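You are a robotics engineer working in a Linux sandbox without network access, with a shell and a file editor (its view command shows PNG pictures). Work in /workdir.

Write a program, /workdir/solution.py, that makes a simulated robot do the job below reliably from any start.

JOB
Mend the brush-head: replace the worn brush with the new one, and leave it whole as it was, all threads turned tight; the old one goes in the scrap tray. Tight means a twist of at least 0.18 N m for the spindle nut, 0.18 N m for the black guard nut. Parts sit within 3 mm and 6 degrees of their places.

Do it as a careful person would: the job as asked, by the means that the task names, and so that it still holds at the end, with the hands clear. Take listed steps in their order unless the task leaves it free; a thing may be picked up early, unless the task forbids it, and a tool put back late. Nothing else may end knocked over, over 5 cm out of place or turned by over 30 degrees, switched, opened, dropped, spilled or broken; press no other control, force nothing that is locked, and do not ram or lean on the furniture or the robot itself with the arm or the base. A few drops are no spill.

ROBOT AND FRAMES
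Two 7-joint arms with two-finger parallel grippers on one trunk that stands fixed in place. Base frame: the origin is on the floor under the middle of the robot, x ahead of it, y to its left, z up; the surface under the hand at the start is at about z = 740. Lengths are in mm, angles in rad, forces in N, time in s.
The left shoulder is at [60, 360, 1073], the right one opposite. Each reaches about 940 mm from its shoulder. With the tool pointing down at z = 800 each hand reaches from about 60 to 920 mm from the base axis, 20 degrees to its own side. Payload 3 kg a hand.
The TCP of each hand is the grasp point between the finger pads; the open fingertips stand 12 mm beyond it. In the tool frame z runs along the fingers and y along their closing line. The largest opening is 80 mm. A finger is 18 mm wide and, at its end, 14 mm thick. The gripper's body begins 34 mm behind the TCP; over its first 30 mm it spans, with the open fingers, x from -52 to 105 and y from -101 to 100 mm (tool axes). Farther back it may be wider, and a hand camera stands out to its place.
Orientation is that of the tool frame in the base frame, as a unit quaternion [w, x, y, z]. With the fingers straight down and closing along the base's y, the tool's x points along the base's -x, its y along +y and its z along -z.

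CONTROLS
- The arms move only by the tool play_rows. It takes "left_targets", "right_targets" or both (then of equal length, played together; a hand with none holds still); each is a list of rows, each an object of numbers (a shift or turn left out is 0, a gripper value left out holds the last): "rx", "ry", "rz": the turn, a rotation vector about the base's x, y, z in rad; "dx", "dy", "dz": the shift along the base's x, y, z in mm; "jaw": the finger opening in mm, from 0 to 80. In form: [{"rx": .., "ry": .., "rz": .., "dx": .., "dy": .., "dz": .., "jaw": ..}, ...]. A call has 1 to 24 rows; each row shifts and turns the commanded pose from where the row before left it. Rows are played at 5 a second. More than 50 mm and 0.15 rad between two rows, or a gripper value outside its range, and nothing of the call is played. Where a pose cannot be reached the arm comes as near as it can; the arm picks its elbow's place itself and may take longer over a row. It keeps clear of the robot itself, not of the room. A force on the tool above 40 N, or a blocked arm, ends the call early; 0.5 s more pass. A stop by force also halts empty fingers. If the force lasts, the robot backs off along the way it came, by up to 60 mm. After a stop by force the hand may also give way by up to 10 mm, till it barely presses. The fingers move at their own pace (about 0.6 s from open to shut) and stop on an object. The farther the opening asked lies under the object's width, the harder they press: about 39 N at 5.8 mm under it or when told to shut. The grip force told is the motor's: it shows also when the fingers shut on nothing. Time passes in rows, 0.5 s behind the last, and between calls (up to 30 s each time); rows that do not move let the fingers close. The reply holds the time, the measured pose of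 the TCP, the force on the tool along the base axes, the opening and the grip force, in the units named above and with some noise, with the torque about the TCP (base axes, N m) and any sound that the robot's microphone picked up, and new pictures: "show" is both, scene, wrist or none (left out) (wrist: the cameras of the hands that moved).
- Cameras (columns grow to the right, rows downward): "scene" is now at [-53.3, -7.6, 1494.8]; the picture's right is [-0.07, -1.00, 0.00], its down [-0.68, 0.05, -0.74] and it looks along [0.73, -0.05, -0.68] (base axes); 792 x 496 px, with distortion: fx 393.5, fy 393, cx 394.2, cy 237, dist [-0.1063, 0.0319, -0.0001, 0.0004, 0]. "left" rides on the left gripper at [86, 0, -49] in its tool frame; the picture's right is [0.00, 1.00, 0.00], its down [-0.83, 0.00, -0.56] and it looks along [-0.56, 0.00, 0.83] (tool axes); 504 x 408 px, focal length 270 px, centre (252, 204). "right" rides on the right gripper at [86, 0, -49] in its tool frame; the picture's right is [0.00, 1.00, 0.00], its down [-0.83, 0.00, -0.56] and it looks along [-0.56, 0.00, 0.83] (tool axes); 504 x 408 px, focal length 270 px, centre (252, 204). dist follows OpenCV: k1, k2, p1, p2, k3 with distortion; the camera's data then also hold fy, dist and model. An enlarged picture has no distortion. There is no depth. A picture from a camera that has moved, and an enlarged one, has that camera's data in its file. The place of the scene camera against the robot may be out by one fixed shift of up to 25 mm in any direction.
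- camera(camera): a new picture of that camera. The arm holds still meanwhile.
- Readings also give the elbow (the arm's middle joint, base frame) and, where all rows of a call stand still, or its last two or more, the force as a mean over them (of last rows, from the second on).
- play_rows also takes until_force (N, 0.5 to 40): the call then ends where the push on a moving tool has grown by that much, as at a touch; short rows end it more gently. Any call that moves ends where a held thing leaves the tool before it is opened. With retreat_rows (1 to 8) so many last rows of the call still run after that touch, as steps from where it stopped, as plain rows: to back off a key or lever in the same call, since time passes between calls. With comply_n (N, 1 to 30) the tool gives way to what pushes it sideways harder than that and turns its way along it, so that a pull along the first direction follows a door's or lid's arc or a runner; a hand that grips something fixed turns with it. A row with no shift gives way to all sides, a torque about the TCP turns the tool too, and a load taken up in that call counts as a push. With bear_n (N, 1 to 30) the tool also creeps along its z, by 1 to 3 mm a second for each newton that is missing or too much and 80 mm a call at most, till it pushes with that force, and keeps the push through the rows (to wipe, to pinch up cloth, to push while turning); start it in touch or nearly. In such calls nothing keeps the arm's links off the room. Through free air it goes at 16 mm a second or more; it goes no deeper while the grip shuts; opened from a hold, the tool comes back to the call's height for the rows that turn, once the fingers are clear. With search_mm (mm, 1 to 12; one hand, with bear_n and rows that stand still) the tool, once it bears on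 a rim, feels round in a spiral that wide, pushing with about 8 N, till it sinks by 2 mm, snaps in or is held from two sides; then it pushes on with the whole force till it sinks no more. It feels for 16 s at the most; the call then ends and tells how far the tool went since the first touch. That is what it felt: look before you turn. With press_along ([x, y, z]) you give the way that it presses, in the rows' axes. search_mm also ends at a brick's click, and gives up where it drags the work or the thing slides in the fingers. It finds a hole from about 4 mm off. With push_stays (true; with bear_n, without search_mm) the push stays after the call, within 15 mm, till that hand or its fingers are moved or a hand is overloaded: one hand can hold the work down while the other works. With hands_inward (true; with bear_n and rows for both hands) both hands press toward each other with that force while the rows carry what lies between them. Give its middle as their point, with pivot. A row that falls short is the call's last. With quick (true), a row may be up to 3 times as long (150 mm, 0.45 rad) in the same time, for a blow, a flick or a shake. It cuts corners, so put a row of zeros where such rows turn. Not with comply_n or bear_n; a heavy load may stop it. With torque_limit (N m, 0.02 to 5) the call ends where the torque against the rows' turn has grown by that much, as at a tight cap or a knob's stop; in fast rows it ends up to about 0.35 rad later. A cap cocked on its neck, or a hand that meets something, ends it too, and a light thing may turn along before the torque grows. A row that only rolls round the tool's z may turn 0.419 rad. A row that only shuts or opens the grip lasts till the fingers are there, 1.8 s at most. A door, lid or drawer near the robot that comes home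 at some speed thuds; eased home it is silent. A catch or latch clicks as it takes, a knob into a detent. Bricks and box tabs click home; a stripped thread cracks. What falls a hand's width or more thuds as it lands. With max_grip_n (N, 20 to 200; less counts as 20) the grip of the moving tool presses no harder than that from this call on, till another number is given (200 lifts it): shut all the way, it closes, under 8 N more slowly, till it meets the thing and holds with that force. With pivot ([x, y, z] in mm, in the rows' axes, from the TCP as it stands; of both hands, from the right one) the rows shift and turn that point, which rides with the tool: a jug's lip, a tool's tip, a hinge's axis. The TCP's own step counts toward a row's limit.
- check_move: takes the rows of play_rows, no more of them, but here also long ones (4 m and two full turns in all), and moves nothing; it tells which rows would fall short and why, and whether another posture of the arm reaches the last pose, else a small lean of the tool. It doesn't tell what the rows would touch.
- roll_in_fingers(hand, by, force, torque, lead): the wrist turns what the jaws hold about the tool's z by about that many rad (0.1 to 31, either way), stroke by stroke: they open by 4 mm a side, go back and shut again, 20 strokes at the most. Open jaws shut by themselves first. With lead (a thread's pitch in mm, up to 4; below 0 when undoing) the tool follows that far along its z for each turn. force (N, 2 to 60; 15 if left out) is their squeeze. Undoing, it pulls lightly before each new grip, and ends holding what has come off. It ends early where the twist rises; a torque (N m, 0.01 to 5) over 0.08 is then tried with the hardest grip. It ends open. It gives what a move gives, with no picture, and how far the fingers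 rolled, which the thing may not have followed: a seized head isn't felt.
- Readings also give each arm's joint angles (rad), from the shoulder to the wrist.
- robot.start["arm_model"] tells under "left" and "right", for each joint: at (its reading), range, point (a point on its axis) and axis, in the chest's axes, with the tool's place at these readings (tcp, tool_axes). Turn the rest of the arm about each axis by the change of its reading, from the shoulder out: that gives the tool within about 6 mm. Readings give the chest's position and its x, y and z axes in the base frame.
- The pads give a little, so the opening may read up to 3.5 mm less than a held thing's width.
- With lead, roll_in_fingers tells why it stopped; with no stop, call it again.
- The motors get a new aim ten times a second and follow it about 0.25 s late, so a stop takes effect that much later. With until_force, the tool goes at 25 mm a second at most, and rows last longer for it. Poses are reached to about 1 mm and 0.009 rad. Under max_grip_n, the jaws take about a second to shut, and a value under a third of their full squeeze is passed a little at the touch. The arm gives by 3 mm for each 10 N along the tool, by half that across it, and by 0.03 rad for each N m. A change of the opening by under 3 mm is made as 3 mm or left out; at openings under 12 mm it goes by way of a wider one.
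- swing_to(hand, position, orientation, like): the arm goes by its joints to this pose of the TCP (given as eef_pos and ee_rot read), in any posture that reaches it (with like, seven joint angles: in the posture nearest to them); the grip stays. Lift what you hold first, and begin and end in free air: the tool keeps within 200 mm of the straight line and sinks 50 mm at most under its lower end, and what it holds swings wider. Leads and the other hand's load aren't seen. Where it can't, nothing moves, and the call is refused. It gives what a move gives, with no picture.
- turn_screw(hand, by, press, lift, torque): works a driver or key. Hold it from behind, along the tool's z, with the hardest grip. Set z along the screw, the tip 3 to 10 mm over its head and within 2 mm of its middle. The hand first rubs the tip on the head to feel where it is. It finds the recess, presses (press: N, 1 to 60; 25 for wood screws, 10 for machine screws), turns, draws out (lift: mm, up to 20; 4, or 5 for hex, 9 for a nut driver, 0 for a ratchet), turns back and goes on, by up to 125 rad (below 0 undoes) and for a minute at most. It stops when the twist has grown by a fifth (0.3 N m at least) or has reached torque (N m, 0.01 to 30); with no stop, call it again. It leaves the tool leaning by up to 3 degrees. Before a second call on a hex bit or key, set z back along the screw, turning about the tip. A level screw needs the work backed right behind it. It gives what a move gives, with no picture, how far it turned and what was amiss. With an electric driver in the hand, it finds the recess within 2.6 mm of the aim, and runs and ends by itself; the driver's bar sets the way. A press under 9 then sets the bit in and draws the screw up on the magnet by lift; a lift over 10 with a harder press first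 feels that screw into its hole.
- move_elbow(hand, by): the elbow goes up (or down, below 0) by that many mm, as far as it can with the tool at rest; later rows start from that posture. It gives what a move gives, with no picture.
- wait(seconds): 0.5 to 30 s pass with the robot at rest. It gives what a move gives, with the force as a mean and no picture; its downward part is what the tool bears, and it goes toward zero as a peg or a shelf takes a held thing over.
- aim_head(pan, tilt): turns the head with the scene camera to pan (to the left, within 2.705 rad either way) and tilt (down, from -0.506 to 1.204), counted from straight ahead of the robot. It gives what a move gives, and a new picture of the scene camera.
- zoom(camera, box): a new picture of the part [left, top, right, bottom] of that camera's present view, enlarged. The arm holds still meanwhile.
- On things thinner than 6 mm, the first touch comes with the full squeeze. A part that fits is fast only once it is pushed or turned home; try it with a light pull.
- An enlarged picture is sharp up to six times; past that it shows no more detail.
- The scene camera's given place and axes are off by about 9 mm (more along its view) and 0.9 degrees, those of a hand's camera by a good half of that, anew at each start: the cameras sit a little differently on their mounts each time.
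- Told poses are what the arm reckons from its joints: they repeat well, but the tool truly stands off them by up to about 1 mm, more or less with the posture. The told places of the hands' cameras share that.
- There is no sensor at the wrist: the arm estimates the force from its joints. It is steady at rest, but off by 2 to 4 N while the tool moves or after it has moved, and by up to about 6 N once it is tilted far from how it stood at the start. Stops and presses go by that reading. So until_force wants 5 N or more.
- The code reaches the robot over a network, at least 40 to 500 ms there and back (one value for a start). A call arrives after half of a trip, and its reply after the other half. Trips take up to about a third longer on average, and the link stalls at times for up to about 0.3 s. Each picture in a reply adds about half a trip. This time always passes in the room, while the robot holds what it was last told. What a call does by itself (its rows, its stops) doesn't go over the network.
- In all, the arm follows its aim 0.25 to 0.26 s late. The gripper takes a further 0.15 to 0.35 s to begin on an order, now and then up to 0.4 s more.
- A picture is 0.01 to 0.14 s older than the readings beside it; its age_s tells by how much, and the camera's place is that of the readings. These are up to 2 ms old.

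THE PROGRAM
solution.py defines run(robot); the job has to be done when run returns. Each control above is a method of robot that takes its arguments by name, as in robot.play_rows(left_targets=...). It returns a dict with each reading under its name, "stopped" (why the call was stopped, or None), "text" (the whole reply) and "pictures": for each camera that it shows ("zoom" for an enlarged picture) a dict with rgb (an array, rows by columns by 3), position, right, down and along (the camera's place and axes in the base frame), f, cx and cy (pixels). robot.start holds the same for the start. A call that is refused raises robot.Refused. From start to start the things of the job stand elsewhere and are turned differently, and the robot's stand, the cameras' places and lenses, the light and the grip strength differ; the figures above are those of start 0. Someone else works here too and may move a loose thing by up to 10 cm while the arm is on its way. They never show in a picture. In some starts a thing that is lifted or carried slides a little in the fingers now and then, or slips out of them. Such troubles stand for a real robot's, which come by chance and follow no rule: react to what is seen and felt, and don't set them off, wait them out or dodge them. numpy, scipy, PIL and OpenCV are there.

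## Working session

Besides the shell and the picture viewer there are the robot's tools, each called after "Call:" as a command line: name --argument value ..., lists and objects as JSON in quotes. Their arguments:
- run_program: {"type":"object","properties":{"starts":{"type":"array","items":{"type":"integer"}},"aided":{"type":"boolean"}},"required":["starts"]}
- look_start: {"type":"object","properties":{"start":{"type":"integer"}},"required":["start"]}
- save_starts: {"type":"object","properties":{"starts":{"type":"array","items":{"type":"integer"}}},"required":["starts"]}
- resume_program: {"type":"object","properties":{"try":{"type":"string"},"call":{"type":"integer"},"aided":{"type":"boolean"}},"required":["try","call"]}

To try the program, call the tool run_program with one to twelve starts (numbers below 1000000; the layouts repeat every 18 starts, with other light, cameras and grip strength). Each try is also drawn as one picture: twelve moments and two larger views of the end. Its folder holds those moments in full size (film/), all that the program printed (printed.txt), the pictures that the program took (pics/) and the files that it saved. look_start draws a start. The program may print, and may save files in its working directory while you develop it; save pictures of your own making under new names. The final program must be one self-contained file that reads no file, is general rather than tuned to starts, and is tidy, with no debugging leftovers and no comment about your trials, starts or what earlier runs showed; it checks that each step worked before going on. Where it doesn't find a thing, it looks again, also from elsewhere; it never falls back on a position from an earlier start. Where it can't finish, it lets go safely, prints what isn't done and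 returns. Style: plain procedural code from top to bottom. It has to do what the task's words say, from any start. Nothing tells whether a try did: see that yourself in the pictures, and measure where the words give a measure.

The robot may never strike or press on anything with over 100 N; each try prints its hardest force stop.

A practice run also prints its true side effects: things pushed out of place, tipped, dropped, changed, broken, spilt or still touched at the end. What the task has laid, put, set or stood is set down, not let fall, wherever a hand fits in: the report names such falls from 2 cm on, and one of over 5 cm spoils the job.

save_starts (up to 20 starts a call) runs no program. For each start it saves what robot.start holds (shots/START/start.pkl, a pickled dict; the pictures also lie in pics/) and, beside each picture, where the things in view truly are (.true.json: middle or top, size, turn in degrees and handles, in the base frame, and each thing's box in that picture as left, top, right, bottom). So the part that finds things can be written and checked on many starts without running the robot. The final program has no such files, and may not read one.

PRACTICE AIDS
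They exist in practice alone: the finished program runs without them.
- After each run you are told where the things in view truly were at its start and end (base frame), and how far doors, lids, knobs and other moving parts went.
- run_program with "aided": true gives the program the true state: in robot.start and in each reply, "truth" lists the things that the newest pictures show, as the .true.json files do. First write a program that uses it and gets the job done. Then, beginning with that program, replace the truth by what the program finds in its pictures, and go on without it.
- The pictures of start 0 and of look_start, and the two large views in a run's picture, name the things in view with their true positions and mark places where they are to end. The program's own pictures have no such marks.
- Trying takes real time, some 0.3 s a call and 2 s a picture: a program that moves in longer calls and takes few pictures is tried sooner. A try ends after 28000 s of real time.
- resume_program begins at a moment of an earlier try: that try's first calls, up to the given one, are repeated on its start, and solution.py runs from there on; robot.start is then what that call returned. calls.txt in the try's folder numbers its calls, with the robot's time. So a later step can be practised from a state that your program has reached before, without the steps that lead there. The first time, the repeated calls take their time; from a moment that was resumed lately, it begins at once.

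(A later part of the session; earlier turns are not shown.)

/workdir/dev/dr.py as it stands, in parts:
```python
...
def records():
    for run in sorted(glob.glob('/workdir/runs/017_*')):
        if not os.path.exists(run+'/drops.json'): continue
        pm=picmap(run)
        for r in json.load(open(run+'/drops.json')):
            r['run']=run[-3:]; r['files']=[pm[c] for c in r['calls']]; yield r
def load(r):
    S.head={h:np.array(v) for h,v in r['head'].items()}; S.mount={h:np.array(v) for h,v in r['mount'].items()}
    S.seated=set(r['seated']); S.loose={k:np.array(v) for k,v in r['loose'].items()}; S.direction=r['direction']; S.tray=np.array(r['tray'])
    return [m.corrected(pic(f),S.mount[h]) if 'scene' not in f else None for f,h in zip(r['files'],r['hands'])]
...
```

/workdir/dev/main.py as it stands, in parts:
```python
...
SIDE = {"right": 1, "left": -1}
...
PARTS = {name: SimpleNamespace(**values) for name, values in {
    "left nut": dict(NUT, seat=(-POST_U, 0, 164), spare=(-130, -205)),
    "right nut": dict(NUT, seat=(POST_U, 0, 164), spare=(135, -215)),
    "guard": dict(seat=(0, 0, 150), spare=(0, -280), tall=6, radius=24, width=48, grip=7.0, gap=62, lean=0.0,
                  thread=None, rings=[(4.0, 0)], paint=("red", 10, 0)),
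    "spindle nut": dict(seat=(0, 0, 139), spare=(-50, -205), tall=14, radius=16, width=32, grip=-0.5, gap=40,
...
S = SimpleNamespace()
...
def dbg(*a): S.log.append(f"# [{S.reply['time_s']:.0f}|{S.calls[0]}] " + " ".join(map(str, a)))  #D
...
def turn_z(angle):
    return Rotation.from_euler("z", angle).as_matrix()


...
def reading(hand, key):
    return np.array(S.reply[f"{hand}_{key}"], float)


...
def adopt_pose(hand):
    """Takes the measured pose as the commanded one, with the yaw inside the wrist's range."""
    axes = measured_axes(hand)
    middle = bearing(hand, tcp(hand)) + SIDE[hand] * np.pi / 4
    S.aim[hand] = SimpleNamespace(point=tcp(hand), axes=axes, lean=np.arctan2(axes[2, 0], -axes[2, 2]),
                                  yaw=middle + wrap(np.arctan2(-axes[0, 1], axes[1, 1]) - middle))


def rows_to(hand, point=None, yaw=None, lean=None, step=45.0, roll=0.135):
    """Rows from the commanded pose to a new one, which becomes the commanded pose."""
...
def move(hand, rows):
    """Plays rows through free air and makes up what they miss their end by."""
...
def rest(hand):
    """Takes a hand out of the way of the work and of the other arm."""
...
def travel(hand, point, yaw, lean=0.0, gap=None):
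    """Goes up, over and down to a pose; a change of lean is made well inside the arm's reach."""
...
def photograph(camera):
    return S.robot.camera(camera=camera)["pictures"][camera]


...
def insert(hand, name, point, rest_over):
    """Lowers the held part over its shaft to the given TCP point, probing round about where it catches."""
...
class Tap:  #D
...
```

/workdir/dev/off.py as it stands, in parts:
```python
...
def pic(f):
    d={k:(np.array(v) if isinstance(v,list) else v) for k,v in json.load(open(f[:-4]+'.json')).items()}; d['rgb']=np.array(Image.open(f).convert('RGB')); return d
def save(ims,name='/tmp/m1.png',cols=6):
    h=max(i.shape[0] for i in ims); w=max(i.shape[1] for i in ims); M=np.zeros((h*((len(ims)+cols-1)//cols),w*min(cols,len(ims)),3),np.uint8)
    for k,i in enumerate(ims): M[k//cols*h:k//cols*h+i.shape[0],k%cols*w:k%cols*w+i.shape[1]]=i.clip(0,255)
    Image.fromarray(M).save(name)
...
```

```bash
cd /workdir; sed -n 760,1060p dev/main.py; cat dev/build.sh dev/ed.py dev/off.py dev/dr.py dev/exp1.py
```

```text
            raise Setback(f"the {name} lies where no hand can get at it")
        if pick(helper, name, yaw, slant):
            park(helper, name)
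    raise Setback(f"the {name} could not be picked up")


# ---------------------------------------------------------------- threads

def comes_off(hand):
    """Pulls lightly on the gripped nut and tells whether it followed."""
    start, height = S.aim[hand].point, tcp(hand)[2]
    play(hand, rows_to(hand, start + UP * 4.5))
    dbg("pull", tcp(hand)[2] - height, reading(hand, "ft_force"))  #D
    if tcp(hand)[2] - height > 2.2:
        return True
    play(hand, rows_to(hand, start))
    return False


def regrip(hand, name, point, yaw):
    """Lets go of a nut, turns back above the guard's ribs and grips it again."""
    let_go(hand, PARTS[name].gap)
    lift = UP * (8 if PARTS[name].seat[0] else 0)
    rows = rows_to(hand, point + lift) + rows_to(hand, yaw=yaw, roll=0.41) + rows_to(hand, point)
    if not play(hand, rows):
        if S.reply["stopped"]:
            raise Setback(f"the fingers met something beside the {name}")
        play(hand, rows_to(hand, point))
    grip(hand, name)


def unscrew(hand, name, lean):
    """Turns the gripped nut anticlockwise, stroke by stroke, until it is free in the fingers."""
    pitch, free = PARTS[name].thread
    first, last = stroke_ends(hand, name, lean)
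    low = grip_point(name, seat(hand, name), lean)
    turns = 0.0
    while turns < 14:
        start = S.aim[hand].yaw
        point = low + UP * min(free, pitch * (turns + (last - start) / (2 * np.pi)))
        play(hand, rows_to(hand, point, last, roll=0.41))
        turns += (S.aim[hand].yaw - start) / (2 * np.pi)
        if turns * pitch > free - 0.8 and comes_off(hand):
            dbg("free after", turns)  #D
            return
        regrip(hand, name, point, first)
    raise Setback(f"the {name} does not come off")


def is_tight(hand):
    """Turns on in small steps while the twist builds up. The reading is noisy, so three are averaged."""
    twists = []
    for _ in range(10):
        play(hand, rows_to(hand, yaw=S.aim[hand].yaw - 0.04))
        twists.append(reading(hand, "wrist_torque")[2])
        dbg("twist", twists[-1], true(S.name))  #D
        if len(twists) >= 3 and not 0.12 < np.mean(twists[-3:]) < TIGHT_NM:
            break
    return np.mean(twists[-3:]) >= TIGHT_NM


def screw_down(hand, name, lean):
    """Turns the gripped nut, which rests on its thread, clockwise until it is tight."""
    pitch, free = PARTS[name].thread
    last, first = stroke_ends(hand, name, lean)
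    low = np.r_[S.aim[hand].point[:2], grip_point(name, seat(hand, name), lean)[2]]
    play(hand, rows_to(hand, S.aim[hand].point - UP))
    turns, tested = 0.0, False
    while turns < 12:
        start = S.aim[hand].yaw
        left = max(0.0, free - pitch * (turns + (start - last) / (2 * np.pi)))
        point = low + UP * left
        rows = rows_to(hand, point - UP * 0.7 * (turns < 1), last, roll=0.41 if left > 0.5 else 0.15)
        finished = play(hand, rows, torque_limit=TIGHT_NM)
        turns += (start - S.aim[hand].yaw) / (2 * np.pi)
        if not finished:
            dbg("stop after", turns)  #D
            if is_tight(hand):
                return turns
            if S.aim[hand].yaw - last > 0.5 and S.reply["stopped"] is None:
                continue
        if turns > 1.2 and not tested:
            tested = True
            if comes_off(hand):
                S.held = name
                raise Setback(f"the {name} did not take the thread")
        regrip(hand, name, point, first)
    raise Setback(f"the {name} does not get tight")


# ---------------------------------------------------------------- steps of the job

def over_shaft(hand, name, point, lean):
    """The TCP straight above a point at which the held part is just clear of its shaft's tip."""
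    part = PARTS[name]
    tip = S.head[hand][2] + (POST_H if part.seat[2] > 145 else SPINDLE_H)
    return grip_point(name, np.r_[point[:2], tip + part.tall + 8], lean)


def take_from_head(hand, name):
    """Grips a seated part, unscrews it if it is a nut, and lifts it off."""
    part = PARTS[name]
    yaw, lean = work_pose(hand, name)
    over = np.r_[seat(hand, name)[:2], S.head[hand][2] + TRAVEL_H]
    check_head(hand, over, S.head[hand][3] if name == "guard" else yaw, lean, gap=80)
    top = seat(hand, name)
    if part.thread:
        yaw = stroke_ends(hand, name, lean)[0]
    travel(hand, over, yaw, lean, gap=part.gap)
    move(hand, rows_to(hand, grip_point(name, top, lean) + UP * 25, step=25))
    close_on(hand, name, top, yaw, lean)
    dbg("gripped", name, reading(hand, "width"), tcp(hand) - grip_point(name, top, lean), true(name))  #D
    if part.thread:
        unscrew(hand, name, lean)
    S.seated.remove(name)
    S.held = name
    clear = over_shaft(hand, name, S.aim[hand].point, lean)
    if all(feel_to(hand, clear, 10, step=5) for _ in range(3)):
        raise Setback(f"the {name} sticks on its shaft")


def take_off(name):
    hand = nearer_hand(seat("right", name))
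    if name in S.seated:
        take_from_head(hand, name)
    else:
        fetch(hand, name, work_pose(hand, name)[1])
    park(hand, name)


def scrap(name):
    """Takes the part off the head and sets it down in the tray."""
    hand = nearer_hand(S.tray)
    if name in S.seated:
        take_from_head(hand, name)
    else:
        fetch(hand, name, SLANT)
    head = S.head[hand]
    yaw = bearing(hand, S.tray) + SIDE[hand] * np.radians(152)
    travel(hand, np.r_[S.tray[:2], head[2] + TRAVEL_H] + turn_z(yaw) @ [175.0, 0, 0], yaw, SLANT)
    tray = spot_tray(look(hand), hand, S.tray)
    if tray is None:
        park(hand, name)
        find_tray()
        raise Setback("the tray was not where it had been")
    S.tray = tray
    place = np.r_[tray[:2], head[2] + TRAY_FLOOR_H + PARTS[name].tall] + turn_z(yaw) @ [5.0, 0, 0]
    set_down(hand, name, place, yaw, SLANT)
    move(hand, rows_to(hand, S.aim[hand].point + UP * 70, step=25))
    score, seen, _ = spot(look(hand), hand, name, place, 30)
    dbg("in tray", round(float(score), 2), seen - tray, true(name))  #D
    if score < 0.25 or np.linalg.norm((seen - tray)[:2]) > 30:
        raise Setback(f"the {name} is not to be seen in the tray")


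def insert(hand, name, point, rest_over):
    """Lowers the held part over its shaft to the given TCP point, probing round about where it catches."""
    probes = [(0, 0)] + [(radius, 2 * np.pi * k / count) for radius, count in ((1.4, 6), (2.8, 10))
                         for k in range(count)]
    for radius, angle in probes:
        goal = point + turn_z(angle) @ [radius, 0, 0]
        if radius:
            play(hand, rows_to(hand, S.aim[hand].point + UP * 3))
            play(hand, rows_to(hand, np.r_[goal[:2], S.aim[hand].point[2] + 1.5]))
        for force in (6, 9):
            feel_to(hand, goal - UP * 4, force)
            dbg("insert", name, radius, force, tcp(hand) - point, reading(hand, "ft_force"))  #D
            if tcp(hand)[2] - point[2] < rest_over:
                return
    raise Setback(f"the {name} does not go over its shaft")


def put_on(name):
    """Fetches a part, sets it in its place on the head and, if it is a nut, screws it down."""
    part = PARTS[name]
    hand = nearer_hand(S.loose[name] if name == "new brush" else seat("right", name))
    yaw, lean = work_pose(hand, name)
    over = np.r_[seat(hand, name)[:2], S.head[hand][2] + TRAVEL_H]
    if name == "guard":
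        check_head(hand, over, S.head[hand][3], lean, gap=80)
    fetch(hand, name, lean)
    if name == "guard":
        travel(hand, over, yaw, lean)
        picture = photograph(hand)
    else:
        picture = check_head(hand, over, yaw, lean)
    offset = place_in_hand(hand, name, picture)
    if offset is None or S.grasp is None or np.linalg.norm(offset - S.grasp) > 1.2:
        raise Setback(f"the {name} has shifted in the fingers")
    yaw = work_pose(hand, name)[0]
    if name == "guard":
        yaw += offset[1] / POST_U
        offset[1] = 0
    elif lean == 0:
        offset[0] = 0
    if part.thread:
        yaw = stroke_ends(hand, name, lean)[1]
    rise = part.thread[1] if part.thread else 0.0
    point = grip_point(name, seat(hand, name), lean) + UP * rise - turn_z(yaw) @ offset
    travel(hand, np.r_[point[:2], over[2]], yaw, lean)
    move(hand, rows_to(hand, over_shaft(hand, name, point, lean), step=20))
    insert(hand, name, point, 1.8 if part.thread else 2.7)
    if part.thread:
        S.held = None
        S.loose[name] = seat(hand, name) + UP * rise
        turns = screw_down(hand, name, lean)
        dbg("tight after", turns)  #D
        del S.loose[name]
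    let_go(hand, part.gap)
    S.seated.add(name)
    move(hand, rows_to(hand, S.aim[hand].point + UP * 45, step=20))
    score, seen = best_match(look(hand), seat(hand, name) - turn_z(yaw)[:, 0] * POST_U * (name == "guard"), 10, 0.5, part.rings)
    dbg("seated", name, round(float(score), 2), seen - seat(hand, name), true(name))  #D


def make_safe():
    """Sets down whatever is held and lifts the hands clear."""
    for hand in SIDE:
        if reading(hand, "finger_force") > 5:
            if S.held:
                park(hand, S.held)
            else:
                let_go(hand, min(80, max(reading(hand, "width") + 8, 34)))
        rows = rows_up(hand)
        if rows:
            move(hand, rows)


def persist(step, *arguments):
    """Does a step, and after a setback tries it again."""
    S.name = arguments[0] if arguments else ""  #D
    dbg("=====", step.__name__, *arguments)  #D
    for attempt in range(ATTEMPTS):
        try:
            if attempt:
                make_safe()
            return step(*arguments)
        except Setback as setback:
            print(f"Setback: {setback}.")
            dbg("SETBACK", setback)  #D
            last = setback
    raise last


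def prepare():
    for hand in SIDE:
        rest(hand)
    first = find_head()
    for hand in (first, "left" if first == "right" else "right"):
        calibrate(hand)
    find_tray()
    survey("new brush", to_base(S.head["left"], (-240, 0, 0)))


class Tap:  #D
    def __init__(s, robot): s.r = robot; s.Refused = robot.Refused; s.n = 0  #D
    def __getattr__(s, k):  #D
        def call(**kw):  #D
            S.calls[0] += 1; r = getattr(s.r, k)(**kw)  #D
            if r.get('truth'): S.truth = r['truth']  #D
            if k == 'camera': S.log.append(f"[{S.reply['time_s']:.1f}|{S.calls[0]}] picture {s.n} {kw}"); s.n += 1  #D
            return r  #D
        return call  #D


def run(robot):
    S.calls, S.truth, S.log = [0], [], []  #D
    S.robot, S.reply = robot, robot.start
    S.robot = Tap(robot)  #D
    S.aim, S.head, S.mount = {}, {}, {hand: np.zeros(6) for hand in SIDE}
    S.seated, S.loose, S.direction = set(PARTS) - {"new brush"}, {}, {}
    S.held = S.grasp = S.tray = None
    S.rig = {hand: (robot.start["pictures"][hand]["position"] - tcp(hand)) @ measured_axes(hand) for hand in SIDE}
    for hand in SIDE:
        adopt_pose(hand)
    covers = ["left nut", "right nut", "guard", "spindle nut", "flange", "green brush", "spacer"]
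    steps = ([("find the head, the tray and the new brush", prepare)]
             + [(f"take off the {name}", take_off, name) for name in covers]
             + [("put the worn brush in the scrap tray", scrap, "worn brush")]
             + [(f"fit the {name}", put_on, name) for name in ["new brush"] + covers[::-1]])
    steps = steps[:STEPS]  #D
    try:
        while steps:
            persist(*steps[0][1:])
            steps.pop(0)
    except (Setback, robot.Refused) as trouble:
        print(f"Gave up because {trouble}. Not done: " + "; ".join(step[0] for step in steps) + ".")
    finally: open("log.txt", "w").write("\n".join(S.log))  #D
    try:
        make_safe()
        for hand in SIDE:
            rest(hand)
    except (Setback, robot.Refused) as trouble:
        print(f"The hands are not clear: {trouble}.")
    if not steps:
        print("The brush-head is mended.")
    dbg("END"); open("log.txt", "w").write("\n".join(S.log) + "\n")  #D
#!/bin/bash
# build.sh [steps|final]
cd /workdir
if [ "$1" = final ]; then grep -v '#D$' dev/main.py | cat -s > /tmp/s.py; python - <<'P'
import re
s=open('/workdir/dev/main.py').read()
s='\n'.join(l for l in s.split('\n') if not l.endswith('#D'))
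s=re.sub(r'\n{4,}','\n\n\n',s)
open('/workdir/solution.py','w').write(s)
P
else cp dev/main.py solution.py; echo "STEPS = ${1:-99}" >> solution.py; fi
python -c "import ast;ast.parse(open('/workdir/solution.py').read())"
class Ed:
    def __enter__(s): s.s=open('/workdir/dev/main.py').read(); return s
    def __call__(s,a,b):
        assert s.s.count(a)==1,(s.s.count(a),a); s.s=s.s.replace(a,b)
    def __exit__(s,t,*a):
        if t is None: open('/workdir/dev/main.py','w').write(s.s)
import sys,json,glob,os; sys.path.insert(0,'/workdir/dev')
import numpy as np, cv2
from PIL import Image
import main as m
np.set_printoptions(suppress=True,precision=2,linewidth=200)
def pic(f):
    d={k:(np.array(v) if isinstance(v,list) else v) for k,v in json.load(open(f[:-4]+'.json')).items()}; d['rgb']=np.array(Image.open(f).convert('RGB')); return d
def save(ims,name='/tmp/m1.png',cols=6):
    h=max(i.shape[0] for i in ims); w=max(i.shape[1] for i in ims); M=np.zeros((h*((len(ims)+cols-1)//cols),w*min(cols,len(ims)),3),np.uint8)
    for k,i in enumerate(ims): M[k//cols*h:k//cols*h+i.shape[0],k%cols*w:k%cols*w+i.shape[1]]=i.clip(0,255)
    Image.fromarray(M).save(name)
def patch(v,p,half=25,cell=.25,t=''):
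    im=m.flatten(v,np.array(p,float),int(half/cell),cell); im=(255*(im/255)**.7).astype(np.uint8).copy(); n=len(im)//2
    cv2.circle(im,(n,n),1,(0,255,0)); cv2.putText(im,t,(2,12),0,.42,(255,255,0)); return im
def picmap(run):
    """call number -> picture file"""
    fs=sorted((f for f in glob.glob(run+'/pics/*.png') if not os.path.basename(f).startswith('000_')),key=lambda f:int(os.path.basename(f).split('_')[0]))
    cs=[int(l.split()[0]) for l in open(run+'/calls.txt') if l.split()[-1] in('camera','aim_head','zoom')]
    return dict(zip(cs[len(cs)-len(fs):],fs))
from off import *
S=m.S; m.dbg=lambda *a:None
def records():
    for run in sorted(glob.glob('/workdir/runs/017_*')):
        if not os.path.exists(run+'/drops.json'): continue
        pm=picmap(run)
        for r in json.load(open(run+'/drops.json')):
            r['run']=run[-3:]; r['files']=[pm[c] for c in r['calls']]; yield r
def load(r):
    S.head={h:np.array(v) for h,v in r['head'].items()}; S.mount={h:np.array(v) for h,v in r['mount'].items()}
    S.seated=set(r['seated']); S.loose={k:np.array(v) for k,v in r['loose'].items()}; S.direction=r['direction']; S.tray=np.array(r['tray'])
    return [m.corrected(pic(f),S.mount[h]) if 'scene' not in f else None for f,h in zip(r['files'],r['hands'])]
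if __name__=='__main__':
    ims=[]
    for i,r in enumerate(records()):
        V=load(r); c=np.array(r['truth']['centre'],float); v=V[2]; p=m.project(v,c); R=int(max(45,m.PARTS[r['name']].radius*1.7 if r['name']!='guard' else 110))
        im=cv2.resize(cv2.getRectSubPix(v.rgb,(2*R,2*R),tuple(map(float,p))),(150,150),interpolation=cv2.INTER_CUBIC)
        cv2.putText(im,f"{i} {r['name'][:3]} t{r['truth']['tilt']}",(2,12),0,.45,(0,255,255)); ims.append(im)
    save(ims,cols=10); print(len(ims))

import json
def where(name, near):
    key={'left nut':'black','right nut':'black','guard':'brush guard'}.get(name,name)
    c=[t for t in S.truth if key in t['name'] and 'centre' in t]
    if key=='black':
        oth=[p for o,p in S.loose.items() if o!=name and o.endswith('t nut')]+[seat('right',o) for o in S.seated if o.endswith('t nut')]
        c=[t for t in c if all(np.linalg.norm(np.array(t['centre'])-p)>16 for p in oth)]
    return min(c,key=lambda t:np.linalg.norm(np.array(t['centre'])-near)) if c else None

def drop(hand,name,rng,recs):
    part=PARTS[name]; head=S.head[hand]; lean=work_pose(hand,name)[1]; lean=max(lean,0)
    spare=np.array({'worn brush':(230,-100),'new brush':(-230,40)}.get(name,part.spare),float)
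    a=np.array(part.seat[:2],float); d=(spare-a)/np.linalg.norm(spare-a)
    yaw=head[3]+SIDE[hand]*(np.pi if lean else np.pi/2)
    travel(hand,within(hand,to_base(head,(*a,210)),830 if lean else 790),yaw,lean)
    n=int(np.ceil(np.linalg.norm(spare-a)/45)); 
    back=rng.random()<0.3
    far=to_base(head,(*spare,210)); here=S.aim[hand].point.copy()
    if back: move(hand,rows_to(hand,far))
    rows=[{'dz':0}]+rows_to(hand,here if back else far,step=rng.uniform(33,45))+[{'dz':0}]
    k=int(rng.integers(1,min(len(rows)-1,5 if lean==0 else 4)))
    if back: k=len(rows)-2-k
    rows[max(k,0)]['jaw']=part.gap+10.0
    S.held=None; play(hand,rows)
    travel(hand,within(hand,to_base(head,(*(a+d*90+[0,-20]),260)),770),head[3],0.0,gap=80)
    photograph(hand); t=where(name,to_base(head,(*a,0)))
    if t is None: rest(hand); photograph('scene'); t=where(name,to_base(head,(*a,0)))
    if t is None: dbg('DROP',name,k,back,'unseen'); return False
    c=np.array(t['centre'],float); p=to_head(head,c)
    tilt=float(t['tilt']); sym=name.endswith('nut') or name=='spacer'
    easy=(tilt<3 or (sym and tilt>177)) and p[2]-part.tall/2<16
    dbg('DROP',name,k,back,p,'tilt',tilt,'yaw',t['yaw'],'easy' if easy else 'HARD')
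    S.loose[name]=c+UP*(part.tall/2 if name!='guard' else -1); S.direction[name]=np.radians(t['yaw'])
    if not easy:
        calls=[S.calls[0]]; h2=nearer_hand(c)
        for y in (-60,20,100,175):
            yy=bearing(h2,c)+SIDE[h2]*np.radians(y)
            travel(h2,within(h2,np.r_[c[:2],head[2]+215]-turn_z(yy)@[20.,0,0],785),yy,0.0,gap=80); photograph(h2); calls.append(S.calls[0])
        recs.append(dict(name=name,truth=t,calls=calls,hands=[hand]+[h2]*4,head={h:v.tolist() for h,v in S.head.items()},mount={h:v.tolist() for h,v in S.mount.items()},seated=sorted(S.seated),loose={o:v.tolist() for o,v in S.loose.items()},direction={o:float(v) for o,v in S.direction.items()},tray=S.tray.tolist()))
        json.dump(recs,open('drops.json','w'))
    return easy

def run(robot):
    S.calls, S.truth, S.log = [0], [], []
    S.robot, S.reply = Tap(robot), robot.start
    S.aim, S.head, S.mount = {}, {}, {hand: np.zeros(6) for hand in SIDE}
    S.seated, S.loose, S.direction = set(PARTS) - {"new brush"}, {}, {}
    S.held = S.grasp = S.tray = None
    S.rig = {hand: (robot.start["pictures"][hand]["position"] - tcp(hand)) @ measured_axes(hand) for hand in SIDE}
    for hand in SIDE: adopt_pose(hand)
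    rng=np.random.default_rng(int(robot.start['pictures']['scene']['rgb'].sum())); recs=[]
    try:
        persist(prepare)
        for name in ["left nut", "right nut", "guard", "spindle nut", "flange", "green brush", "spacer","worn brush","new brush"]:
            hand=nearer_hand(seat('right',name)) if 'n brush' not in name and name!='new brush' or name=='green brush' else ('right' if name=='worn brush' else 'left')
            dbg('=====',name)
            for i in range(3):
                try:
                    if name in S.seated: take_from_head(hand,name)
                    else: fetch(hand,name,max(0,work_pose(hand,name)[1]))
                    if not drop(hand,name,rng,recs): break
                except Setback as e:
                    dbg('SETBACK',e); make_safe()
            if name in S.seated or (name in S.loose and S.loose[name][2]>840): break
    except Setback as e: dbg('GAVE UP',e)
    finally: open("log.txt", "w").write("\n".join(S.log))
```

```bash
cd /workdir; dev/build.sh final; ls runs | tr '\n' ' '; echo; nproc; free -g | head -2; df -h /workdir | tail -1; for r in runs/016_*; do echo == $r; grep -B3 "SETBACK.*slipped" $r/log.txt | grep -v picture | cut -c1-150; done
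```

```text
002_start2 003_start2 004_start2 005_start2 006_start2 007_start2 008_start2 009_start2 010_start2 011_start2 013_start1 013_start11 013_start4 013_start7 014_start1 014_start11 014_start12 014_start15 014_start4 014_start7 015_start1 015_start11 015_start13 015_start17 015_start4 015_start7 016_start100 016_start101 016_start102 016_start103 016_start104 016_start105 016_start106 016_start107 016_start108 016_start109 016_start110 016_start111 017_start119 017_start120 017_start121 017_start122 017_start123 017_start124 017_start125 017_start126 017_start127 017_start128 017_start129 017_start130 
2
               total        used        free      shared  buff/cache   available
Mem:               3           0           3           0           0           3
/dev/vda        252G  2.2G   79G   3% /
== runs/016_start100
== runs/016_start101
== runs/016_start102
# [287|128] free after 6.75
[288.8|129] l n=3  at [ 77.98   0.07 210.62] e=[0.06 0.04 0.62] yaw=62 lean=0 eR=[-2.  8. -5.] F=[1.  0.  0.1] Tz=-0.1 w=26.8 g=42.1 q=[ 0.67  0.78 -0
[291.5|130] l n=10  at [ 135.05 -214.51  209.82] e=[ 0.49  0.05 -0.18] yaw=-78 lean=0 eR=[   5.   -4. 1116.] F=[ 1.1  0.1 -0.9] Tz=-0.01 w=0.0 g=32.6 
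# [292|130] SETBACK the right nut slipped out of the fingers
--
[588.3|252] r n=1 {'max_grip_n': 40} at [-0.13 -0.89 77.35] e=[-0.9  -0.05 -1.15] yaw=192 lean=45 eR=[ 2. -0. -1.] F=[-1.6 -0.7  2. ] Tz=0.24 w=29.1 g
# [588|252] gripped worn brush 29.1 [-0.9  -0.05 -1.15] T[704.  88. 800.]y-78t0
[590.7|253] r n=11  at [  0.73  -0.66 155.75] e=[ -0.5   -0.85 -54.25] yaw=192 lean=45 eR=[ 3. -2. -3.] F=[-0.5  0.5  1.7] Tz=-0.11 w=0.0 g=31.7 q=[ 0
# [591|253] SETBACK the worn brush slipped out of the fingers
== runs/016_start103
== runs/016_start104
[450.5|231] r n=1 {'max_grip_n': 40} at [-0.17  0.36 78.95] e=[0.37 0.15 0.45] yaw=177 lean=45 eR=[ 4.  1. -2.] F=[1.7 3.1 3.9] Tz=-0.07 w=29.0 g=38.8
# [450|231] gripped worn brush 29.0 [0.37 0.15 0.45] T[652. -46. 800.]y-93t0
[452.2|232] r n=11  at [ -0.15  -0.04 142.75] e=[ -0.03   0.15 -67.25] yaw=177 lean=45 eR=[-6.  3. -2.] F=[0.  1.9 0.8] Tz=0.04 w=11.7 g=0.1 q=[-1.76 
# [452|232] SETBACK the worn brush slipped out of the fingers
== runs/016_start105
== runs/016_start106
== runs/016_start107
# [270|136] gripped guard 47.9 [ 0.6  -0.47 -0.77] T[652. -61. 891.]y-97t0
[271.6|137] r n=5  at [  0.17   0.73 210.23] e=[ 0.7  -0.27  0.23] yaw=82 lean=0 eR=[-0. -3.  4.] F=[-0.3  2.1 -2.5] Tz=-0.11 w=47.9 g=34.0 q=[-0.3   
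[273.1|138] r n=7  at [   0.8  -142.76  209.23] e=[136.01 -18.31  -0.77] yaw=83 lean=0 eR=[ 3. -0. -1.] F=[0.  1.1 1.5] Tz=-0.04 w=8.4 g=0.1 q=[-0.54 
# [273|138] SETBACK the guard slipped out of the fingers
== runs/016_start108
== runs/016_start109
== runs/016_start110
# [288|141] gripped guard 47.8 [ 0.72  0.04 -0.26] T[627.  10. 891.]y-89t0
[289.2|142] l n=5  at [ -0.42   0.74 209.64] e=[ 0.72  0.44 -0.36] yaw=-88 lean=0 eR=[ 0.  0. -3.] F=[ 0.7 -0.2 -3. ] Tz=0.02 w=47.8 g=30.9 q=[ 0.18  
[291.5|143] l n=7  at [  -0.41 -280.46  210.74] e=[-0.47  0.4   0.74] yaw=-89 lean=0 eR=[-4. -1.  4.] F=[ 1.   2.  -0.1] Tz=0.12 w=25.8 g=0.0 q=[ 0.27
# [292|143] SETBACK the guard slipped out of the fingers
--
# [448|215] gripped flange 27.0 [-0.41  0.69  0.04] T[626.  10. 859.]y-89t0
[450.2|216] l n=7  at [ -0.8   -0.09 208.84] e=[-0.11  0.79 -1.16] yaw=1 lean=0 eR=[ 6.  4. -1.] F=[ 2.7  0.6 -0.8] Tz=0.01 w=27.0 g=31.5 q=[ 0.65  0.
[452.3|217] l n=8  at [  45.32 -209.72  210.84] e=[ 0.28 -0.31  0.84] yaw=-88 lean=0 eR=[ -6.  -6. 716.] F=[0.3 0.1 1. ] Tz=0.11 w=0.0 g=24.2 q=[ 0.74
# [452|217] SETBACK the flange slipped out of the fingers
--
# [480|231] in hand flange 0.64 [ 0.76 -0.13  0.  ] 27.2 T[456. -26. 746.]y-117t0 [455.7 -25.3 756.5]
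[483.5|232] l n=14  at [  29.65 -171.78  193.14] e=[ 37.78  16.39 -16.86] yaw=-88 lean=0 eR=[    5.    -1. -1398.] F=[ 1.  -0.6 -0.5] Tz=0.09 w=0.0 g=
# [484|232] SETBACK the flange slipped out of the fingers
--
# [514|247] in hand flange 0.64 [ 0.85 -0.11  0.  ] 26.8 T[456. -26. 746.]y-126t0 [456.3 -25.1 756.7]
[518.0|248] l n=14  at [  46.51 -210.16  210.54] e=[-0.12 -1.51  0.54] yaw=-88 lean=0 eR=[-3. -0.  7.] F=[ 2.4 -0.3 -0.5] Tz=0.15 w=0.0 g=24.1 q=[ 0.6
# [518|248] SETBACK the flange slipped out of the fingers
--
# [599|286] gripped spacer 27.0 [ 0.3   0.61 -0.16] T[626.  10. 820.]y-89t0
[601.9|287] l n=10  at [ -0.8    0.42 209.34] e=[ 0.4   0.81 -0.66] yaw=-178 lean=45 eR=[2. 1. 0.] F=[1.5 0.7 1. ] Tz=0.01 w=27.0 g=31.0 q=[ 1.24  0.4
[603.7|288] l n=4  at [  99.82 -117.96  209.94] e=[ 0.04  0.18 -0.06] yaw=-178 lean=45 eR=[ 1. -3.  1.] F=[0.  1.5 0.2] Tz=0.23 w=5.0 g=0.1 q=[ 1.5   
# [604|288] SETBACK the spacer slipped out of the fingers
--
# [840|405] in hand spindle nut 0.63 [-1.93 -0.33  0.  ] 29.2 T[419.  55. 747.]y24t1 [420.2  55.5 755.6]
[841.5|406] l n=14  at [ -51.48 -204.77   95.74] e=[-206.1    45.85 -114.26] yaw=2 lean=0 eR=[-2. -2. -1.] F=[-0.5 -1.6  0.2] Tz=0.1 w=0.0 g=23.4 q=[ 
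# [842|406] SETBACK the spindle nut slipped out of the fingers
== runs/016_start111
# [507|254] in hand new brush 0.71 [ 0.26 -0.47  0.  ] 28.3 T[728. 309. 766.]y-54t0 [727.9 308.6 784.9]
[508.6|255] l n=14  at [-228.1    59.66  151.7 ] e=[  6.16 235.7  -58.3 ] yaw=-167 lean=45 eR=[ -4.  -5. 176.] F=[ 2.6  0.6 -2.6] Tz=-0.07 w=0.0 g=25.
# [509|255] SETBACK the new brush slipped out of the fingers
--
# [532|269] in hand new brush 0.7 [-0.21 -0.4   0.  ] 27.9 T[726. 309. 766.]y-50t0 [726.7 308.  785.1]
[534.1|270] l n=14  at [-228.18   58.45  163.5 ] e=[  4.96 235.5  -46.5 ] yaw=-167 lean=45 eR=[  0.   4. 174.] F=[ 2.9 -0.4 -3.1] Tz=-0.02 w=0.0 g=26.
# [534|270] SETBACK the new brush slipped out of the fingers
```

```bash
cd /workdir/dev; python dr.py; python - <<'E'
import sys; sys.path.insert(0,'/workdir/dev')
from dr import *
R=list(records())
ims=[pic(R[i]['files'][0])['rgb'] for i in (0,8,17,26,35,50)]
save(ims,'/tmp/m2.png',3)
E
```

```text
56
```

View /tmp/m1.png

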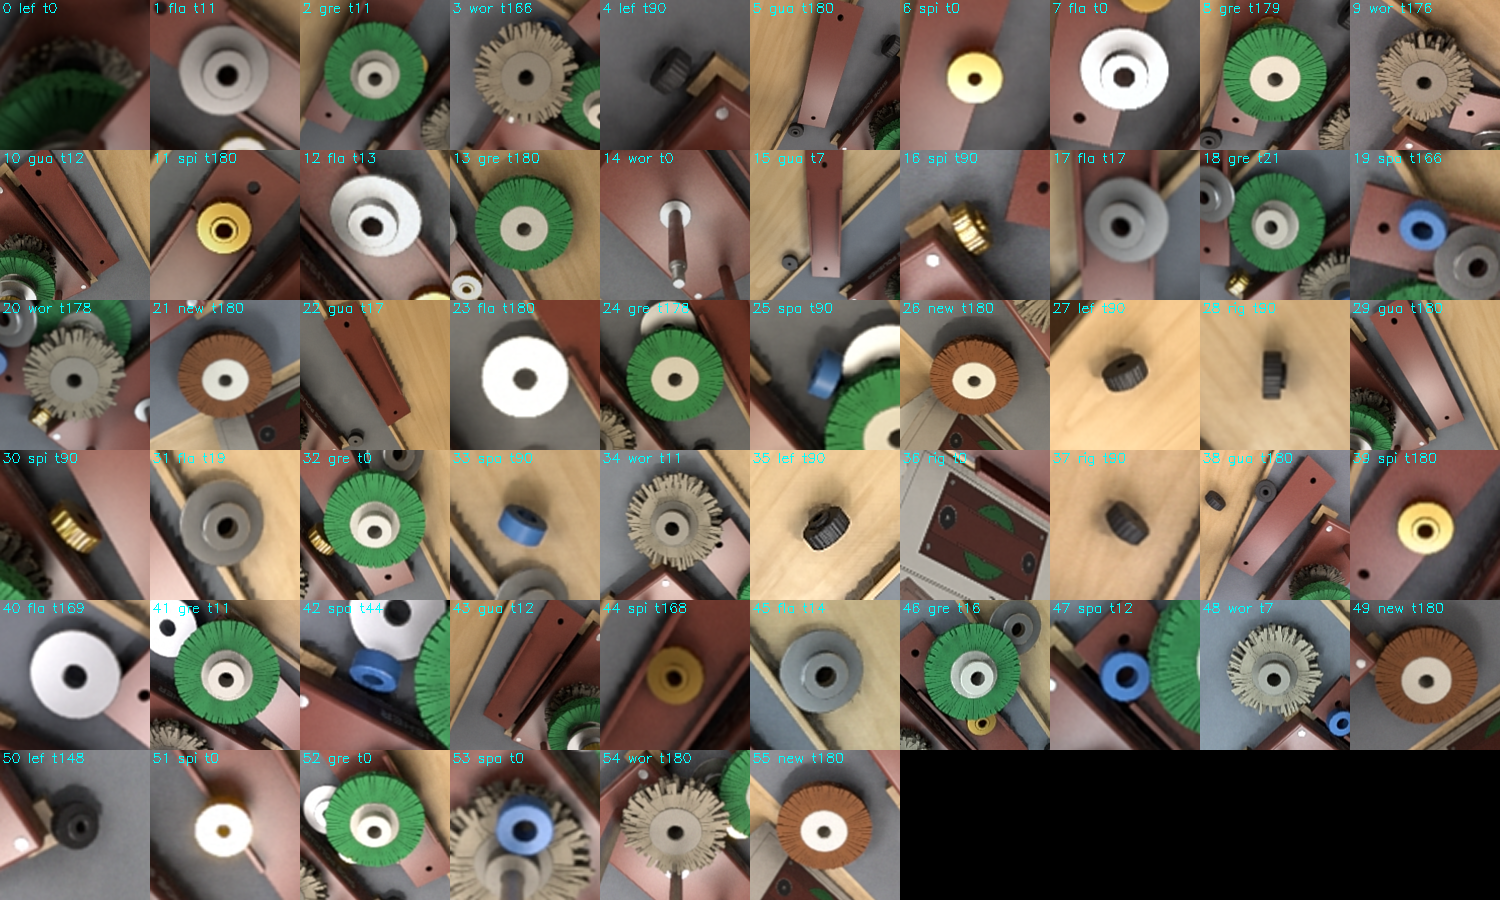

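View /tmp/m2.png

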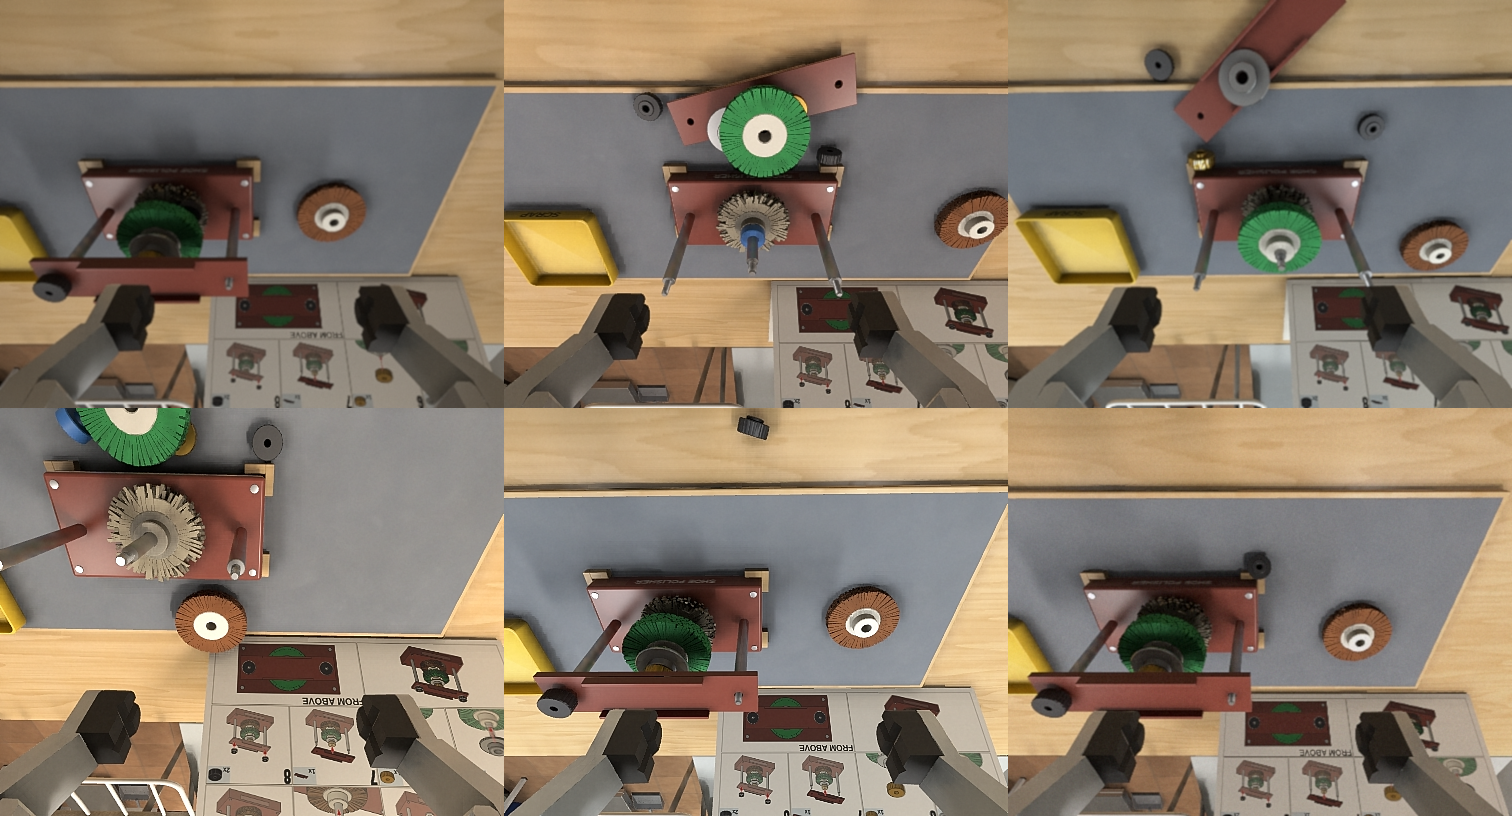

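```bash
cd /workdir
grep -l check_move runs/*/calls.txt | head; grep -l zoom runs/*/calls.txt | head; grep -h -i -A3 "would\|allow" runs/00*/printed.txt | cut -c1-420 | head -30; cat dev/ik.py; ls runs/017_start119 | head -20
```

```text
runs/002_start2/calls.txt
runs/003_start2/calls.txt
runs/004_start2/calls.txt
runs/005_start2/calls.txt
runs/006_start2/calls.txt
runs/007_start2/calls.txt
runs/008_start2/calls.txt
runs/009_start2/calls.txt
runs/010_start2/calls.txt
runs/011_start2/calls.txt
left joints allow a turn about the tool's z of: [3.491, -2.443]
right joints allow a turn about the tool's z of: [2.094, -3.665]
chest position: [-0.1, -0.0, 1072.9]
chest axes: [[1.0, 0.0, 0.0001], [0.0, 1.0, 0.0], [-0.0001, 0.0, 1.0]]
head pan, tilt: [-0.005, 0.771]
dict_keys(['stopped', 'text', 'time_s', 'left_eef_pos', 'left_ee_rot', 'left_ft_force', 'left_wrist_torque', 'left_width', 'left_finger_force', 'left_joint angles', 'left_elbow', 'right_eef_pos', 'right_ee_rot', 'right_ft_force', 'right_wrist_torque', 'right_width', 'right_finger_force', 'right_joint angles', 'right_elbow', "left joints allow a turn about the tool's z of", "right joints allow a turn about the tool's 
{'position': array([-5.4900e+01, -7.0000e-01,  1.4918e+03]), 'right': array([-0.0058, -1.    ,  0.    ]), 'down': array([-0.6974,  0.0041, -0.7167]), 'along': array([ 0.7167, -0.0042, -0.6974]), 'f': 1507.0, 'cx': 794.8, 'cy': 521.2, 'age_s': 0.042, 'rgb': (498, 792, 3)}
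{'position': array([-5.4900e+01, -7.0000e-01,  1.4918e+03]), 'right': array([-0.0058, -1.    ,  0.    ]), 'down': array([-0.6974,  0.0041, -0.7167]), 'along': array([ 0.7167, -0.0042, -0.6974]), 'f': 3304.5, 'cx': 1597.4, 'cy': 988.9, 'age_s': 0.04, 'rgb': (498, 792, 3)}
{'position': array([-5.4900e+01, -7.0000e-01,  1.4918e+03]), 'right': array([-0.0058, -1.    ,  0.    ]), 'down': array([-0.6974,  0.0041, -0.7167]), 'along': array([ 0.7167, -0.0042, -0.6974]), 'f': 3386.1, 'cx': 936.8, 'cy': 998.4, 'age_s': 0.025, 'rgb': (498, 792, 3)}
import pickle,json,glob,numpy as np
from scipy.spatial.transform import Rotation as Rot
from scipy.optimize import least_squares
np.set_printoptions(suppress=True,precision=2,linewidth=200)
st=pickle.load(open('shots/0/start.pkl','rb')); M=st['arm_model']
R0=np.diag([-1.,1,-1])
def RR(yaw,lean): return Rot.from_euler('ZY',[yaw,lean]).as_matrix()@R0
def layout(n):
    T={}
    for t in json.load(open(f'shots/{n}/pics/000_scene.true.json'))['things']: T.setdefault(t['name'],t)
    g=T.get('brush guard') or T['green brush']
    return np.array(g['centre'][:2]),np.radians(g['yaw']+90),T.get('new brush',{}).get('centre'),T.get('scrap tray',{}).get('top')
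if __name__=='__main__':
    print(M['right'])
    for n in range(18):
        c,psi,nb,tr=layout(n); U=np.array([np.sin(psi),-np.cos(psi)]); V=np.array([np.cos(psi),np.sin(psi)])
        d=lambda p,s: round(float(np.hypot(p[0]-60,p[1]-360*s)))
        print(n,c,round(np.degrees(psi)),'spindle L/R',d(c,1),d(c,-1),'postL',d(c-78*U,1),d(c-78*U,-1),'postR',d(c+78*U,1),d(c+78*U,-1),'new',nb and (nb[:2],np.round([(nb[:2]-c)@U,(nb[:2]-c)@V]),d(nb,1)),'tray',tr and (tr[:2],d(tr,-1)))
def fk(h,q):
    m=M[h]; p=np.array(m['tcp'],float); R=np.array(m['tool_axes']).T; el=np.array(m['point'][3],float)
    for i in range(6,-1,-1):
        Q=Rot.from_rotvec(np.array(m['axis'][i])*(q[i]-m['at'][i])).as_matrix(); o=np.array(m['point'][i])
        p=o+Q@(p-o); R=Q@R
        if i<3: el=o+Q@(el-o)
    return p+[0,0,1073],R,el+[0,0,1073]
def ik(h,p,yaw,lean,j3=0):
    R=RR(yaw,lean); s=1 if h=='left' else -1; m=M[h]
    q=np.array(m['at']); q[0]=np.arctan2(p[1]-360*s,p[0]-60); q[6]=q[0]+s*yaw; q[1]=.4;q[3]=1.4
    def f(q):
        P,Q,_=fk(h,q); return np.r_[(P-p)/300,Rot.from_matrix(Q@R.T).as_rotvec(),q[2]-j3]
    r=least_squares(f,q); return r.x,np.linalg.norm(r.fun[:3])*300
calls.txt
drops.json
film
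film.png
log.txt
pics
printed.txt
solution.py
```

```bash
cd /workdir; python - <<'E'
import pickle,numpy as np
st=pickle.load(open('shots/0/start.pkl','rb')); print(st['arm_model']['right'])
E
cat > dev/exp2.py <<'E'

def run(robot):
    S.calls, S.truth, S.log = [0], [], []
    S.robot, S.reply = Tap(robot), robot.start
    S.aim, S.head, S.mount = {}, {}, {hand: np.zeros(6) for hand in SIDE}
    S.seated, S.loose, S.direction = set(PARTS) - {"new brush"}, {}, {}
    S.held = S.grasp = S.tray = None
    for hand in SIDE: adopt_pose(hand)
    for hand in SIDE: rest(hand)
    import copy,time
    S.head={h:np.array([626.,10,740,0]) for h in SIDE}
    for p,y,l in [((510,-250,800),150,60),((510,-250,800),150,95),((530,-80,780),-90,45),((530,-80,780),90,45),((530,-80,780),0,45),((1100,0,800),0,0),((530,-80,780),270,45)]:
        keep=copy.deepcopy(S.aim)
        rows=rows_to('right',np.r_[p[:2],950],np.radians(y),0.0,step=1e3,roll=1e3)
        print(len(rows))
        a0=keep['right']; rows=[dict(dx=p[0]-a0.point[0],dy=p[1]-a0.point[1],dz=950-a0.point[2],rz=np.radians(y)-a0.yaw)]
        rv=turn_z(np.radians(y))@[0,np.radians(l),0]; rows+=[dict(rx=rv[0],ry=rv[1]),dict(dz=p[2]-950)]
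        S.aim=keep; t=time.time()
        r=robot.check_move(right_targets=[{k:float(v) for k,v in x.items()} for x in rows]); print(p,y,l,round(time.time()-t,1),r)
    travel('right',np.array([600,-60,955.]),0.0,0.0,gap=80)
    photograph('right'); z=robot.zoom(camera='right',box=[180,120,306,222]); print({k:(v if k!='rgb' else v.shape) for k,v in z['pictures']['zoom'].items()})
    z=robot.zoom(camera='right',box=[180,120,280,220]); print({k:(v if k!='rgb' else v.shape) for k,v in z['pictures']['zoom'].items()})
    try:
      for y in (150,120):
        travel('right',np.array([510,-250,950.]),np.radians(y),0.0,gap=40)
        for l,zz in ((45,950),(65,950),(65,830),(95,950),(95,850),(110,950)):
            move('right',rows_to('right',np.array([510,-250,950.]))+rows_to('right',lean=np.radians(l))+rows_to('right',np.array([510,-250,zz])))
            dbg(reading('right','elbow'))
            if zz<900 and y==120: robot.zoom(camera='scene',box=[380,150,780,400])
    except Setback as e: dbg(e)
    open("log.txt", "w").write("\n".join(S.log))
E
cat dev/main.py dev/exp2.py > solution.py
```

```text
{'at': [0.08988, -0.42062, 0.07487, 2.28411, 0.03142, 1.27723, 0.14957], 'range': [[-2.86234, 2.86234], [-1.72788, 1.72788], [-2.86234, 2.86234], [0.10472, 3.03687], [-2.86234, 2.86234], [-0.57596, 3.12414], [-3.64774, 2.07694]], 'point': [[60.0, -360.0, 0.0], [60.0, -360.0, 0.0], [-68.5, -371.6, 288.5], [5.7, -358.7, 322.0], [392.4, -298.0, 289.9], [392.4, -298.0, 289.9], [479.5, -285.0, 182.9]], 'axis': [[0.0, 0.0, 1.0], [-0.0898, 0.996, 0.0], [-0.4067, -0.0366, 0.9128], [-0.1575, 0.987, -0.0305], [0.9466, 0.1421, -0.2894], [-0.1486, 0.9889, -0.0005], [0.0001, -0.0005, -1.0]], 'slides': [False, False, False, False, False, False, False], 'tcp': [479.5, -285.0, 82.9], 'tool_axes':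 [[-1.0, 0.0004, -0.0001], [0.0004, 1.0, -0.0005], [0.0001, -0.0005, -1.0]]}
```

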